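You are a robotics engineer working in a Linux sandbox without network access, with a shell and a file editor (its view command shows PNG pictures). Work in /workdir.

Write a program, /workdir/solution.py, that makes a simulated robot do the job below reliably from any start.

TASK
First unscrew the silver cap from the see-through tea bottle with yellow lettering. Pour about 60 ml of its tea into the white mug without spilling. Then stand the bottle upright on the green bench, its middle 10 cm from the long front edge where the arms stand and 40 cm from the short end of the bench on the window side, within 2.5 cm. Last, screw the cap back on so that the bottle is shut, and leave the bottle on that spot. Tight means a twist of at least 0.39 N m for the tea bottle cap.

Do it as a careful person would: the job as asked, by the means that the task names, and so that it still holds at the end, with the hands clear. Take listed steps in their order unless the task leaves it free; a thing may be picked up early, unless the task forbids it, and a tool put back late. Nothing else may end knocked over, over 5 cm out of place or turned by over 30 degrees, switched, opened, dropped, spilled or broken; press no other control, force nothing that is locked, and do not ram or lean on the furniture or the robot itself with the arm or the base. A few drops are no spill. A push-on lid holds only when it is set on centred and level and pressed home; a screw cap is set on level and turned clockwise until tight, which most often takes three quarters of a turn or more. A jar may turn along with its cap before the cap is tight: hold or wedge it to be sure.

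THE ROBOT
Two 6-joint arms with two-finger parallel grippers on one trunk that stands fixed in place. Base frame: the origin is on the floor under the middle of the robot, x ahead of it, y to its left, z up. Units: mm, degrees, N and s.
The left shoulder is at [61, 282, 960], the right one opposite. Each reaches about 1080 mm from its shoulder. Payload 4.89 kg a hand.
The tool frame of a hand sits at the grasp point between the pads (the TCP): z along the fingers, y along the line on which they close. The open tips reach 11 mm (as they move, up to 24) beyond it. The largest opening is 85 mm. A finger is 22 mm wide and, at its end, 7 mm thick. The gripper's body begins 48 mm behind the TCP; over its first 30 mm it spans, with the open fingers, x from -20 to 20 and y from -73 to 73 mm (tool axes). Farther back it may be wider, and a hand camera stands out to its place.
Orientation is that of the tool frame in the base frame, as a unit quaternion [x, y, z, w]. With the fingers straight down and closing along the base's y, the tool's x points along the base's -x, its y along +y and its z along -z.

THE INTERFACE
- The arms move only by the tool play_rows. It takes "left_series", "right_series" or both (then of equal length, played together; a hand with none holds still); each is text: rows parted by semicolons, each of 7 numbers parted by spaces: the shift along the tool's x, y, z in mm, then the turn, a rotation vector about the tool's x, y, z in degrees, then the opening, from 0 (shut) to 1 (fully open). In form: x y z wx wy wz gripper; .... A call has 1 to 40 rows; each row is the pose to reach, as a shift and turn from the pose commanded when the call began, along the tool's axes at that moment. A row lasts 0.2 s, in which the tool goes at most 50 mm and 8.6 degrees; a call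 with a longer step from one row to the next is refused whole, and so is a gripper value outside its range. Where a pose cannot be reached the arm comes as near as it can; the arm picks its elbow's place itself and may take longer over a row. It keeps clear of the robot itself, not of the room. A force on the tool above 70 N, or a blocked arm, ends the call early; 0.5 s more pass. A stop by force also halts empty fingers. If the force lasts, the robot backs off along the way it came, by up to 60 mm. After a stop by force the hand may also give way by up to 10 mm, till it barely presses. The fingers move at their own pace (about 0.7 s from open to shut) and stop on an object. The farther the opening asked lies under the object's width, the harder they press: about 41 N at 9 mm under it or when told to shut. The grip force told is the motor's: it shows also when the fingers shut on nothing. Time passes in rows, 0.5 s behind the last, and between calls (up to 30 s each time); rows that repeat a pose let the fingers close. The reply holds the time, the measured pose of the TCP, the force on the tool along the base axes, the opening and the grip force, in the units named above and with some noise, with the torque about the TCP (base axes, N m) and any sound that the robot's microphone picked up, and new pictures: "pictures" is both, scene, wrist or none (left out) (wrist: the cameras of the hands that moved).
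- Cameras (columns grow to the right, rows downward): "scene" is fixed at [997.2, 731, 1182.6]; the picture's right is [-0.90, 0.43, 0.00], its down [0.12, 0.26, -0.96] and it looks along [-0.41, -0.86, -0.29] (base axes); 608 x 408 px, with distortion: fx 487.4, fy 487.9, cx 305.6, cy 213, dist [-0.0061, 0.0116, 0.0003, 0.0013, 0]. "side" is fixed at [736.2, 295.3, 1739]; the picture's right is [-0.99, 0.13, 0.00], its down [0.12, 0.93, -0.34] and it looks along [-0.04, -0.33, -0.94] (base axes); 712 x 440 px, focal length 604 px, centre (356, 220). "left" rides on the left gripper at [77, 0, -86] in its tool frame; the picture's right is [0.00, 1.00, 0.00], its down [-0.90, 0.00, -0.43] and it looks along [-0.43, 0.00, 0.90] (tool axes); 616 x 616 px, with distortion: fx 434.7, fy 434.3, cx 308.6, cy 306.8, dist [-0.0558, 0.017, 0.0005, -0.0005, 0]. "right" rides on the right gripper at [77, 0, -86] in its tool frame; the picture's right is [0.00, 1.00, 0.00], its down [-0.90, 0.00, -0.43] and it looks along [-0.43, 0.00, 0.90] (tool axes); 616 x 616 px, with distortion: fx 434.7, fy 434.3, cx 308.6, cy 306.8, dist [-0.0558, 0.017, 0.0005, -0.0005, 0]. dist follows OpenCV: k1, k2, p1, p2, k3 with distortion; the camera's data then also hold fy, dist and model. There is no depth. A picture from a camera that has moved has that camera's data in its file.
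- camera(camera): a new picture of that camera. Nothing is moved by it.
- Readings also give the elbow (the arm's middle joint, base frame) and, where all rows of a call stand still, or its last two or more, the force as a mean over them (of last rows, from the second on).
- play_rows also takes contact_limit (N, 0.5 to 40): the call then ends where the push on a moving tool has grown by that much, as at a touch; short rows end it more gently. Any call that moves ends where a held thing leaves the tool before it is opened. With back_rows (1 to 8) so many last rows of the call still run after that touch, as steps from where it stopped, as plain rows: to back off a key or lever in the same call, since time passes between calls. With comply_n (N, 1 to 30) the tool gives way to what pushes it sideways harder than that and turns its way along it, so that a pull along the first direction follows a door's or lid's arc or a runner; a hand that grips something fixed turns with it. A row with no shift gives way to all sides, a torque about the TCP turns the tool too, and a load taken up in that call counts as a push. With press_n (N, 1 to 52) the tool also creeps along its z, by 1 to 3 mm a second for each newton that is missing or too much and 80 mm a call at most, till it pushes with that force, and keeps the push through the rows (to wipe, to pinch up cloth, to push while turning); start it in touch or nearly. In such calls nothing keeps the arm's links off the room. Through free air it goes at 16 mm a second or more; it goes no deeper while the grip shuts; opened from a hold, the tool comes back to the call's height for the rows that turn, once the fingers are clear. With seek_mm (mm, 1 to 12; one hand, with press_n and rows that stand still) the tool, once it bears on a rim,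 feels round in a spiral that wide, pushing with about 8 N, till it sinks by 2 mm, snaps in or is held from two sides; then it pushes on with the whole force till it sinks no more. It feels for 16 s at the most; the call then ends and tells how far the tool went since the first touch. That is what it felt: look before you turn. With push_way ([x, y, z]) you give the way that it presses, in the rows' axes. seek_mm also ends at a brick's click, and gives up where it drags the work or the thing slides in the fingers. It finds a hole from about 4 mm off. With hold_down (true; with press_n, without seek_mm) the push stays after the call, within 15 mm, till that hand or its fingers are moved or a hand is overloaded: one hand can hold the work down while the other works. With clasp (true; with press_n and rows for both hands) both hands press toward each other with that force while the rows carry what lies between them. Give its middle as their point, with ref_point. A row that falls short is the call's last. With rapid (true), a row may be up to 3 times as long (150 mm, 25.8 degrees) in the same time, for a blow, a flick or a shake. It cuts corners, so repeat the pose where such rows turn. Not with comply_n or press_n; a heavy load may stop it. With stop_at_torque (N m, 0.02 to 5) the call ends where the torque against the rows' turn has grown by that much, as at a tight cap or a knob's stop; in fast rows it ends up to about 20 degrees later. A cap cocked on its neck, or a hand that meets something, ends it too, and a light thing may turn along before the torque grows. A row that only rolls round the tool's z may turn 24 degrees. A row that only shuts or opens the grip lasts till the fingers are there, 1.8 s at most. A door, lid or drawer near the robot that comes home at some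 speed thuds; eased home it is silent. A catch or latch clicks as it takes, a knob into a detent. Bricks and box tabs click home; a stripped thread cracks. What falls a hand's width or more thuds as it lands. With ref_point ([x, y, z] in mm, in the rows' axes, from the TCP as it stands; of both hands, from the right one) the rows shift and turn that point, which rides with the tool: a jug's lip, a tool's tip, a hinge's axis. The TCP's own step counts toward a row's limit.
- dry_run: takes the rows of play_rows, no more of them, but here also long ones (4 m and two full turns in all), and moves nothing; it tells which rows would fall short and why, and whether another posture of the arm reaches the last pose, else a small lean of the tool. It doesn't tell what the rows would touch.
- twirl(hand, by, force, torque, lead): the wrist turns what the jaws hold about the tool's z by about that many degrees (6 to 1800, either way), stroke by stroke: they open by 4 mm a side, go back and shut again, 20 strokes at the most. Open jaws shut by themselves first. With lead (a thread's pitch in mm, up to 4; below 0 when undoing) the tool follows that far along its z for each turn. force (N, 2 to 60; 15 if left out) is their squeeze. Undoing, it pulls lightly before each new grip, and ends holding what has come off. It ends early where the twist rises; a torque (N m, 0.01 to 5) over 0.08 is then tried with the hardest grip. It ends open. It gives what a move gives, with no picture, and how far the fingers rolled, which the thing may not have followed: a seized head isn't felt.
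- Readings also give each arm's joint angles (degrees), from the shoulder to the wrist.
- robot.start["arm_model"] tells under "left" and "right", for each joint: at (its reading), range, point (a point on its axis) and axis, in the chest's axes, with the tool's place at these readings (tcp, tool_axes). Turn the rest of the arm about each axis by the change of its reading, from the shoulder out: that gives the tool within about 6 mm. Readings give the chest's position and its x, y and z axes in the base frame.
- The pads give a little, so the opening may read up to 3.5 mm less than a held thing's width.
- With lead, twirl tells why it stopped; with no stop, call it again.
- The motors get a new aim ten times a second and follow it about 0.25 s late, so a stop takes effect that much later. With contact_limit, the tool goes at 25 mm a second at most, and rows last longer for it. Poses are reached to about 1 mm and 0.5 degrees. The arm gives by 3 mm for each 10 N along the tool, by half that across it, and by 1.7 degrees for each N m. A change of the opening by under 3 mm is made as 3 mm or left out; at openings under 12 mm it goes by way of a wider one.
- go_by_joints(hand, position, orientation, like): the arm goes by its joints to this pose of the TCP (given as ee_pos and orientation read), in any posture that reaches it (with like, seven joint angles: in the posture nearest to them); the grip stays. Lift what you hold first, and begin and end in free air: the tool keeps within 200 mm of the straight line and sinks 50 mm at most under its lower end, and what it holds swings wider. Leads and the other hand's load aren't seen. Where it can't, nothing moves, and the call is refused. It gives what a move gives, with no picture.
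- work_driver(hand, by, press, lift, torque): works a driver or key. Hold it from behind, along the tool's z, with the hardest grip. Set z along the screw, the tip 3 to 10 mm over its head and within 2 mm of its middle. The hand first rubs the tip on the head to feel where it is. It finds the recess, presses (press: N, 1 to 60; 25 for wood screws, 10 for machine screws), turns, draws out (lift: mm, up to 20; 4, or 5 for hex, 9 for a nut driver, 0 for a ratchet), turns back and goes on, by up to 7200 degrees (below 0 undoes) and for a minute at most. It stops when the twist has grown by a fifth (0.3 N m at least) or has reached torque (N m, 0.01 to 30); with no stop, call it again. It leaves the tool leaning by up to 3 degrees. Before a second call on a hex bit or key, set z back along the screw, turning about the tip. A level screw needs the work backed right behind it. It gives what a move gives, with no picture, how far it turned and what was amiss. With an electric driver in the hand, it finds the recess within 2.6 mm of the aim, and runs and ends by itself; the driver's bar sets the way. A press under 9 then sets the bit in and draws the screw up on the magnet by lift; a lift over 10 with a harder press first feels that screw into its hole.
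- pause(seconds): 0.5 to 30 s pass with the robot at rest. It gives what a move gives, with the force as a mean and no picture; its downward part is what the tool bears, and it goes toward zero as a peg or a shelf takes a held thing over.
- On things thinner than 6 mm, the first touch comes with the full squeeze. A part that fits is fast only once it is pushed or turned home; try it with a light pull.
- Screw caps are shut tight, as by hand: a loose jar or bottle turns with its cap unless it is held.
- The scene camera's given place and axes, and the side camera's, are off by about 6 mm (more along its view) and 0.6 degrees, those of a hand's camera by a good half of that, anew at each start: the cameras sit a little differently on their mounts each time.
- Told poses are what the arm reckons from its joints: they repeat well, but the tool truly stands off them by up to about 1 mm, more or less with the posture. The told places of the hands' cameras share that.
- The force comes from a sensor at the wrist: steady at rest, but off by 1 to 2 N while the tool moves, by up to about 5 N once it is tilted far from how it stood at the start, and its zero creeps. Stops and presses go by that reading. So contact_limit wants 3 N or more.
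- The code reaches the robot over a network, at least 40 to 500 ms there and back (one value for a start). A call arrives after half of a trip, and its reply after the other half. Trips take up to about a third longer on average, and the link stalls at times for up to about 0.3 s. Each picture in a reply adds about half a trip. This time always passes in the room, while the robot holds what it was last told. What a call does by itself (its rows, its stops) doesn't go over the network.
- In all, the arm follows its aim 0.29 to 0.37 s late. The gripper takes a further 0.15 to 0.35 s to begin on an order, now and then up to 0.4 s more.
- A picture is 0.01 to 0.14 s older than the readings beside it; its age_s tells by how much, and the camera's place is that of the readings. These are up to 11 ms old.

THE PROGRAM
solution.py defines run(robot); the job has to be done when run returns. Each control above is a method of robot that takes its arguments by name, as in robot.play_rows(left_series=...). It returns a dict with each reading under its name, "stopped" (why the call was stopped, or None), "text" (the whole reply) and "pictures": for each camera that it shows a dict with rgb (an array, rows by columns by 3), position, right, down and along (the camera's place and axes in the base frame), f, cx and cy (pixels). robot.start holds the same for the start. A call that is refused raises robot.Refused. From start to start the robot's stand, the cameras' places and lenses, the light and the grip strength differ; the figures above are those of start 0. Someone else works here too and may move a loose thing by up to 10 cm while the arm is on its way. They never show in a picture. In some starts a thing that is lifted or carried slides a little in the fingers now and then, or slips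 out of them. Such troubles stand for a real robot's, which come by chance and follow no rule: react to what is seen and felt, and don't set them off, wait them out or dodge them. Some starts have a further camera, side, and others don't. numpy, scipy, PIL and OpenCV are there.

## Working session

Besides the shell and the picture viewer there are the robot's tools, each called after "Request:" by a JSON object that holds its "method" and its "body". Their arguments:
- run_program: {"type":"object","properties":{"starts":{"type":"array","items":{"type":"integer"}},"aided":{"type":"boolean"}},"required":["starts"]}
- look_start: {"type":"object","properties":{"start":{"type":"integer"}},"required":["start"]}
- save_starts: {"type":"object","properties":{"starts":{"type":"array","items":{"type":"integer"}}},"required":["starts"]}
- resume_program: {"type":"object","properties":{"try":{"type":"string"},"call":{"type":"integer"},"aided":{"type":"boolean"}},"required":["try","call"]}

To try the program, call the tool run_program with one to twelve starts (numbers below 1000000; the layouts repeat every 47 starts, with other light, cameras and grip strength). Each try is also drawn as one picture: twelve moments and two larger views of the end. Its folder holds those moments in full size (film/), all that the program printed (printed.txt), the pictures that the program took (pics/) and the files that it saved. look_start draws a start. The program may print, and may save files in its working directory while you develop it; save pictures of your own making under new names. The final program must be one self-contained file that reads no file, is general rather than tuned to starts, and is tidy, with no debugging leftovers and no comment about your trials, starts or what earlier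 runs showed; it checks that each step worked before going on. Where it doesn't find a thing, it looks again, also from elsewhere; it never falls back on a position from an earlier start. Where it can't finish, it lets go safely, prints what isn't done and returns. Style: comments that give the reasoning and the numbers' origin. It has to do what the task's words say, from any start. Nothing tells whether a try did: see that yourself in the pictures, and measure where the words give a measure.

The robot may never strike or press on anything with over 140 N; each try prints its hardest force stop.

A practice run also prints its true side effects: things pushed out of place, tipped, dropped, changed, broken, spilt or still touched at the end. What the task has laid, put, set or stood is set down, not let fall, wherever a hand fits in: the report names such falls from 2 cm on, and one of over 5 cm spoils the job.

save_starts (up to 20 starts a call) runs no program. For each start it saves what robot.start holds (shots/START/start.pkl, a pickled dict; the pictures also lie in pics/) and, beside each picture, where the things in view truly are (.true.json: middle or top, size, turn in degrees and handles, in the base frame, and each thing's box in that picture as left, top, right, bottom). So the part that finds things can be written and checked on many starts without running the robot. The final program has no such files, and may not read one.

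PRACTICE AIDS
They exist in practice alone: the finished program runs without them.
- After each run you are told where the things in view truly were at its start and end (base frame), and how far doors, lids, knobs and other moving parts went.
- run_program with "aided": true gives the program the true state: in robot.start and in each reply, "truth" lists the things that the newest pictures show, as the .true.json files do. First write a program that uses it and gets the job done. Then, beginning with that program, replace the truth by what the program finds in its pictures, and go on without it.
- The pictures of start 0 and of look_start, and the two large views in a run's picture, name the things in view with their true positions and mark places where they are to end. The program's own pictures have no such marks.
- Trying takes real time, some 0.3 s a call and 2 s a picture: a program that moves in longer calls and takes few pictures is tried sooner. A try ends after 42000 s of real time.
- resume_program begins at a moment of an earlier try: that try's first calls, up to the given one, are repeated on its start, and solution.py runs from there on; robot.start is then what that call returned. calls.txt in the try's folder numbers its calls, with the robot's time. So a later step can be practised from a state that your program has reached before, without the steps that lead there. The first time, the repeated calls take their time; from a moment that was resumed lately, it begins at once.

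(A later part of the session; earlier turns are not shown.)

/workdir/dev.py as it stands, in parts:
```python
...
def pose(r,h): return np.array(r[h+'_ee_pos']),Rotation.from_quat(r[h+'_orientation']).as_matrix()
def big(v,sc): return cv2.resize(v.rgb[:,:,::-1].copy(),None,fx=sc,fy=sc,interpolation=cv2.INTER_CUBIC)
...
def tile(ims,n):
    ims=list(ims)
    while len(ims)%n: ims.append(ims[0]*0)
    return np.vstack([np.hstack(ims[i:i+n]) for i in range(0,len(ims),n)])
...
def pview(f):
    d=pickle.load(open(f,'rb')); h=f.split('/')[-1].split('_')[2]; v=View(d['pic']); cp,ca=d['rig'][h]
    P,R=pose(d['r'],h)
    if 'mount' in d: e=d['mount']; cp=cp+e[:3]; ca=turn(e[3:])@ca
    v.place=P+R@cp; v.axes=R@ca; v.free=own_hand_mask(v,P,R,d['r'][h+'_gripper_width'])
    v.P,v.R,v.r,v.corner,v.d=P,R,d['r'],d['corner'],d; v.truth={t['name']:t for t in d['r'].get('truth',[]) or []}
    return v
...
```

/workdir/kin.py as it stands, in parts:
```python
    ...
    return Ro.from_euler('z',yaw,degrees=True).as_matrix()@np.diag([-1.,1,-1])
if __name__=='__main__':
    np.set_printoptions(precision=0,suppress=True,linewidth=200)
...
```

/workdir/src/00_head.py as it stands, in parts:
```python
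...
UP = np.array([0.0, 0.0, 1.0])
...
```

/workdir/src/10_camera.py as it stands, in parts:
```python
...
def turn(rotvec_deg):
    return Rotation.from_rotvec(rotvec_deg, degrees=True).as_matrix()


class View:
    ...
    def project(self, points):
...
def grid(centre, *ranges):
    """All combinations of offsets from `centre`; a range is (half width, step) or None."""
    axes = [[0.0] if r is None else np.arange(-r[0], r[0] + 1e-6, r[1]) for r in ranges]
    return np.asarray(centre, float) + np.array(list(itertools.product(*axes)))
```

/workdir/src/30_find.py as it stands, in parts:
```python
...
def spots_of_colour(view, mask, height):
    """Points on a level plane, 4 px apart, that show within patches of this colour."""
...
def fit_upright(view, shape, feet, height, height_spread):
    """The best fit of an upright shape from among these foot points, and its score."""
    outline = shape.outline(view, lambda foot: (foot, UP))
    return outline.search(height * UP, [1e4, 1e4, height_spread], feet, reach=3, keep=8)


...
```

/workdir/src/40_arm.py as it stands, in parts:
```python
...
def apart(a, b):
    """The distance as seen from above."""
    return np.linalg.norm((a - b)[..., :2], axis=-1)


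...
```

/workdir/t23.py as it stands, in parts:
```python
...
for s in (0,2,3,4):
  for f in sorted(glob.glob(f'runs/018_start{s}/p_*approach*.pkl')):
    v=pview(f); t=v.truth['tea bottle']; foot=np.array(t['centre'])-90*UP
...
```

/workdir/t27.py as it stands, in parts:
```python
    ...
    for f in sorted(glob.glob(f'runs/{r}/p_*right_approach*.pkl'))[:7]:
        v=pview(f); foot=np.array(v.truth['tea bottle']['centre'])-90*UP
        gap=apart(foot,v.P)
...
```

View /workdir/v/a.png

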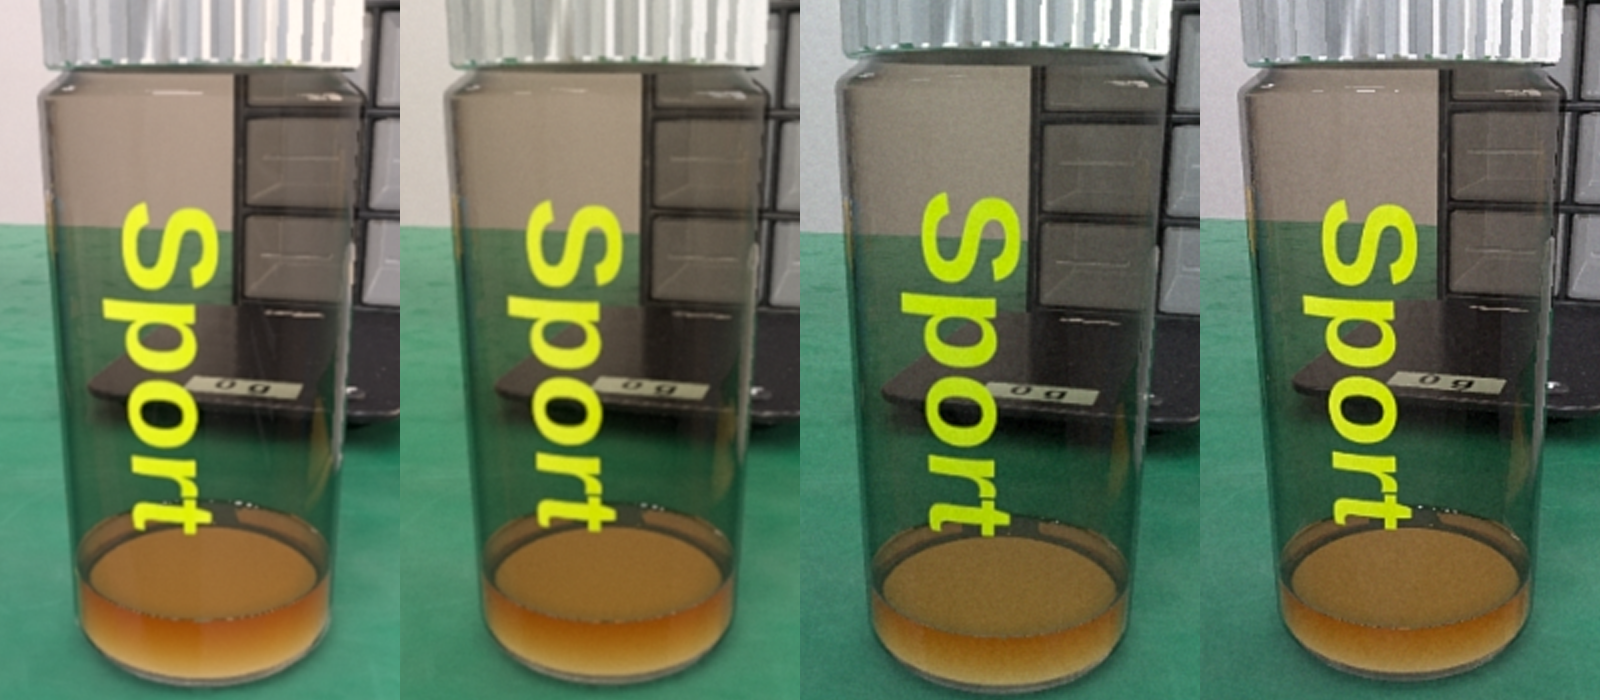

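```bash
cd /workdir && nproc && cat > b1.py <<'EOF'
# benchmark of the right camera's upright bottle fit
from dev import *
import multiprocessing as mp
FILES=[f for f in sorted(glob.glob('runs/0[1-9][89]_*/p_*right_approach*.pkl')+glob.glob('runs/0[2-9]*/p_*right_approach*.pkl')+glob.glob('runs/0[1-9]*/p_*right_seek*.pkl')+glob.glob('runs/0[1-9]*/p_*right_finish*.pkl')) if f>='runs/018']
FILES=sorted(set(FILES))
def cands(v,shape,expected,corner):
    feet = spots_of_colour(v, shape.patch(v), corner[2] + shape.patch_height) - shape.patch_height * UP
    d=feet-corner; feet=feet[(d[:,0]>10)&(d[:,0]<520)&(d[:,1]>10)&(d[:,1]<1000)]
    if expected is not None:
        step = np.linalg.norm(expected - v.place) / 150
        feet = np.vstack([feet, grid(expected, (5 * step, step), (5 * step, step), None)])
    return feet
def one(f):
    v=pview(f)
    if 'tea bottle' not in v.truth: return None
    t=np.array(v.truth['tea bottle']['centre'])-90*UP
    shape=globals()[v.d['shape']]
    foot,q=fit_upright(v,shape,cands(v,shape,v.d['state']['bottle'],v.corner),v.corner[2],1.5)
    e=(foot-t)@turn(15*UP)
    return f,apart(t,v.P),e,q,v.d['shape']
def bench(verbose=False):
    with mp.Pool(4) as p: R=[r for r in p.map(one,FILES) if r]
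    if verbose:
        for f,g,e,q,s in R: print(f[5:].replace('_right',''),'%4.0f'%g,e,'%.2f'%q,s[:4])
    for lo,hi in ((0,45),(45,85),(85,135),(135,190),(190,250),(250,900)):
        E=np.array([r[2] for r in R if lo<=r[1]<hi]); Q=[r[3] for r in R if lo<=r[1]<hi]
        if len(E): print(lo,hi,len(E),'mean',E.mean(0),'sd',E.std(0),'max',np.abs(E).max(0),'q %.2f min %.2f'%(np.mean(Q),min(Q)))
if __name__=='__main__': bench(True)
EOF
time python3 b1.py
```

```text
2
018_start0/p_05_seek_bottle.pkl  244 [ 1.73 -0.36 -0.22] 0.88 SHUT
018_start0/p_06_approach_bottle.pkl  219 [1.95 0.02 0.72] 0.85 SHUT
018_start0/p_07_approach_bottle.pkl  158 [9.15 0.87 0.98] 0.85 SHUT
018_start0/p_08_approach_bottle.pkl  100 [ 0.45 -0.19  0.54] 0.84 SHUT
018_start0/p_09_approach_bottle.pkl  220 [ 2.13 -0.36  0.81] 0.87 SHUT
018_start0/p_10_approach_bottle.pkl  158 [9.32 0.93 1.16] 0.84 SHUT
018_start0/p_11_approach_bottle.pkl  101 [ 0.29 -0.65  0.79] 0.85 SHUT
018_start0/p_12_approach_bottle.pkl  220 [ 1.47 -0.28  0.66] 0.87 SHUT
018_start0/p_13_approach_bottle.pkl  159 [10.14  1.28  1.11] 0.85 SHUT
018_start0/p_14_approach_bottle.pkl  100 [ 0.12 -0.14  0.64] 0.85 SHUT
018_start0/p_15_approach_bottle.pkl  220 [ 1.85 -0.24  0.71] 0.85 SHUT
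018_start0/p_16_approach_bottle.pkl  158 [ 1.11 -0.12  0.88] 0.84 SHUT
018_start0/p_17_approach_bottle.pkl  109 [ 0.37 -0.19  0.85] 0.86 SHUT
018_start0/p_18_approach_bottle.pkl   60 [ 0.47 -0.24  0.56] 0.83 SHUT
018_start0/p_19_approach_bottle.pkl   30 [-0.21 -0.4   0.55] 0.81 SHUT
018_start0/p_32_approach_bottle.pkl  222 [ 3.15 -0.02  0.45] 0.87 OPEN
018_start0/p_33_approach_bottle.pkl  157 [1.47 0.29 0.24] 0.87 OPEN
018_start0/p_34_approach_bottle.pkl  108 [0.95 0.07 0.26] 0.87 OPEN
018_start0/p_35_approach_bottle.pkl   59 [0.27 0.45 1.6 ] 0.84 OPEN
018_start0/p_36_approach_bottle.pkl   30 [-0.11  0.37  0.94] 0.80 OPEN
018_start0/p_43_finish.pkl  218 [ 3.01 -0.01  1.14] 0.85 SHUT
018_start2/p_05_seek_bottle.pkl  245 [-0.17  0.27 -3.92] 0.81 SHUT
018_start2/p_06_approach_bottle.pkl  218 [ 2.51  0.13 -4.46] 0.75 SHUT
018_start2/p_07_approach_bottle.pkl  157 [-0.01 -0.41  1.05] 0.87 SHUT
018_start2/p_08_approach_bottle.pkl  110 [0.63 0.15 1.29] 0.86 SHUT
018_start2/p_09_approach_bottle.pkl   59 [-0.27 -0.2   0.95] 0.87 SHUT
018_start2/p_10_approach_bottle.pkl   30 [-0.27  0.1   1.11] 0.83 SHUT
018_start2/p_26_approach_bottle.pkl  226 [ 2.56 -0.23  1.02] 0.88 OPEN
018_start2/p_27_approach_bottle.pkl  158 [-0.51 -0.23  0.82] 0.88 OPEN
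018_start2/p_28_approach_bottle.pkl  111 [ 0.2  -0.    0.72] 0.88 OPEN
018_start2/p_29_approach_bottle.pkl   59 [-0.63 -0.01  0.83] 0.89 OPEN
018_start2/p_30_approach_bottle.pkl   31 [-0.65 -0.05  1.18] 0.84 OPEN
018_start2/p_35_approach_bottle.pkl  221 [1.94 0.31 0.54] 0.86 OPEN
018_start2/p_36_approach_bottle.pkl  159 [1.82 0.53 0.87] 0.88 OPEN
018_start2/p_37_approach_bottle.pkl  108 [1.41 0.14 0.78] 0.87 OPEN
018_start2/p_38_approach_bottle.pkl   59 [0.77 0.05 2.17] 0.85 OPEN
018_start2/p_39_approach_bottle.pkl   29 [0.21 0.04 2.03] 0.77 OPEN
018_start2/p_46_finish.pkl  219 [ 1.86 -0.07  1.28] 0.89 SHUT
018_start3/p_05_seek_bottle.pkl  247 [ 3.08 -1.27  0.55] 0.89 SHUT
018_start3/p_06_approach_bottle.pkl  215 [2.1  0.06 0.09] 0.82 SHUT
018_start3/p_07_approach_bottle.pkl  158 [ 1.5  -0.57  1.99] 0.89 SHUT
018_start3/p_08_approach_bottle.pkl  108 [ 0.58 -0.26  1.77] 0.86 SHUT
018_start3/p_09_approach_bottle.pkl   60 [ 0.12 -0.15  1.12] 0.82 SHUT
018_start3/p_10_approach_bottle.pkl   30 [-0.15 -0.32  1.18] 0.81 SHUT
018_start3/p_23_approach_bottle.pkl  224 [ 2.4  -0.26  1.78] 0.87 OPEN
018_start3/p_24_approach_bottle.pkl  157 [ 0.79 -0.12  1.22] 0.89 OPEN
018_start3/p_25_approach_bottle.pkl  109 [ 0.19 -0.21  0.89] 0.87 OPEN
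018_start3/p_26_approach_bottle.pkl   60 [-0.46 -0.21  0.8 ] 0.80 OPEN
018_start3/p_27_approach_bottle.pkl   31 [-0.19 -0.27  1.81] 0.74 OPEN
018_start3/p_34_finish.pkl  219 [ 2.   -0.59  1.79] 0.88 SHUT
018_start4/p_05_seek_bottle.pkl  244 [ 2.35 -2.89 -0.9 ] 0.88 SHUT
018_start4/p_06_approach_bottle.pkl  219 [ 3.16 -2.28  1.24] 0.83 SHUT
018_start4/p_07_approach_bottle.pkl  157 [11.06 -0.48  1.48] 0.85 SHUT
018_start4/p_08_approach_bottle.pkl   99 [ 0.81 -2.1   1.14] 0.85 SHUT
018_start4/p_09_approach_bottle.pkl  219 [ 2.85 -2.12  0.99] 0.87 SHUT
018_start4/p_10_approach_bottle.pkl  158 [13.06 -0.09  1.95] 0.85 SHUT
018_start4/p_11_approach_bottle.pkl   97 [ 7.22 -0.55  1.59] 0.80 SHUT
018_start4/p_12_approach_bottle.pkl   52 [ 0.43 -2.05  1.28] 0.85 SHUT
018_start4/p_13_approach_bottle.pkl   30 [ 0.07 -2.08  1.23] 0.79 SHUT
018_start4/p_29_approach_bottle.pkl  220 [ 3.11 -2.59 -0.02] 0.88 OPEN
018_start4/p_30_approach_bottle.pkl  157 [ 3.03 -2.25  1.35] 0.87 OPEN
018_start4/p_31_approach_bottle.pkl  107 [ 1.42 -1.96  0.77] 0.87 OPEN
018_start4/p_32_approach_bottle.pkl   58 [ 0.97 -2.11  2.39] 0.89 OPEN
018_start4/p_33_approach_bottle.pkl   30 [ 0.38 -1.8   1.27] 0.83 OPEN
018_start4/p_41_approach_bottle.pkl  220 [ 4.45 -1.45  1.05] 0.84 OPEN
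018_start4/p_42_approach_bottle.pkl  156 [ 3.36 -1.56  0.72] 0.88 OPEN
018_start4/p_43_approach_bottle.pkl  107 [ 1.37 -1.35  0.75] 0.88 OPEN
018_start4/p_44_approach_bottle.pkl   58 [ 1.11 -1.55  2.27] 0.88 OPEN
018_start4/p_45_approach_bottle.pkl   29 [ 0.52 -1.4   1.46] 0.83 OPEN
018_start4/p_53_approach_bottle.pkl  221 [ 3.86 -2.09  0.33] 0.87 OPEN
018_start4/p_54_approach_bottle.pkl  157 [ 1.96 -1.98  1.13] 0.88 OPEN
018_start4/p_55_approach_bottle.pkl  108 [ 0.63 -1.9   0.7 ] 0.88 OPEN
018_start4/p_56_approach_bottle.pkl   60 [ 0.49 -1.98  1.41] 0.90 OPEN
018_start4/p_57_approach_bottle.pkl   30 [-0.14 -1.77  1.63] 0.85 OPEN
018_start4/p_65_approach_bottle.pkl  223 [ 4.08 -1.79  1.23] 0.83 OPEN
018_start4/p_66_approach_bottle.pkl  156 [ 3.5  -1.5   0.94] 0.86 OPEN
018_start4/p_67_approach_bottle.pkl  107 [ 1.06 -1.31  0.98] 0.87 OPEN
018_start4/p_68_approach_bottle.pkl   59 [ 0.44 -1.5   2.07] 0.88 OPEN
018_start4/p_69_approach_bottle.pkl   30 [ 0.22 -1.56  1.44] 0.82 OPEN
018_start4/p_74_approach_bottle.pkl  222 [ 4.52 -2.44  0.86] 0.82 OPEN
018_start4/p_75_approach_bottle.pkl  155 [ 0.77 -2.53  0.63] 0.89 OPEN
018_start4/p_76_approach_bottle.pkl  109 [ 1.59 -2.25  0.69] 0.87 OPEN
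018_start4/p_77_approach_bottle.pkl   59 [ 1.03 -2.4   1.58] 0.85 OPEN
018_start4/p_78_approach_bottle.pkl   29 [ 0.22 -2.01  1.93] 0.79 OPEN
018_start4/p_85_finish.pkl  219 [ 4.1  -2.23  1.52] 0.82 SHUT
0 45 13 mean [-0.01 -0.86  1.37] sd [0.3  0.88 0.4 ] max [0.65 2.08 2.03] q 0.81 min 0.74
45 85 13 mean [ 0.37 -0.91  1.46] sd [0.53 0.98 0.59] max [1.11 2.4  2.39] q 0.86 min 0.80
85 135 17 mean [ 1.14 -0.75  0.89] sd [1.59 0.84 0.36] max [7.22 2.25 1.77] q 0.86 min 0.80
135 190 17 mean [ 4.21 -0.47  1.09] sd [4.29 1.11 0.42] max [13.06  2.53  1.99] q 0.87 min 0.84
190 250 25 mean [ 2.64 -0.91  0.37] sd [1.04 1.04 1.47] max [4.52 2.89 4.46] q 0.85 min 0.75
real	0m3.931s
user	0m6.589s
sys	0m0.615s
```

```bash
cd /workdir && cat > t28.py <<'EOF'
from dev import *
ims=[]
for r,n in (('018_start2',21),('018_start2',24),('018_start4',24),('018_start2',19),('018_start2',15),('018_start2',16),('018_start0',29),('018_start3',20)):
    f=glob.glob(f'runs/{r}/p_{n:02d}_*')[0]; print(f)
    v=pview(f); P,R=pose(v.r,'right')
    mid=np.array(v.truth['tea bottle']['centre'])
    im=big(v,2)
    c=(v.project(mid)*2).astype(int); ims.append(cv2.copyMakeBorder(im,300,300,300,300,0)[c[1]+50:c[1]+550,c[0]+75:c[0]+525])
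print(v.truth['tea bottle'])
cv2.imwrite('v/a.png',tile(ims,4))
EOF
python3 t28.py
```

```text
runs/018_start2/p_21_left_stand_bottle.pkl
runs/018_start2/p_24_left_stand_bottle.pkl
runs/018_start4/p_24_left_stand_bottle.pkl
runs/018_start2/p_19_left_stand_bottle.pkl
runs/018_start2/p_15_left_check_aim.pkl
runs/018_start2/p_16_left_check_aim.pkl
runs/018_start0/p_29_left_stand_bottle.pkl
runs/018_start3/p_20_left_stand_bottle.pkl
{'name': 'tea bottle', 'centre': [701.0, 101.0, 919.0], 'size': [84.0, 84.0, 180.0], 'yaw': -87.0, 'tilt': 0, 'foot_top_z': [829.0, 1010.0]}
```

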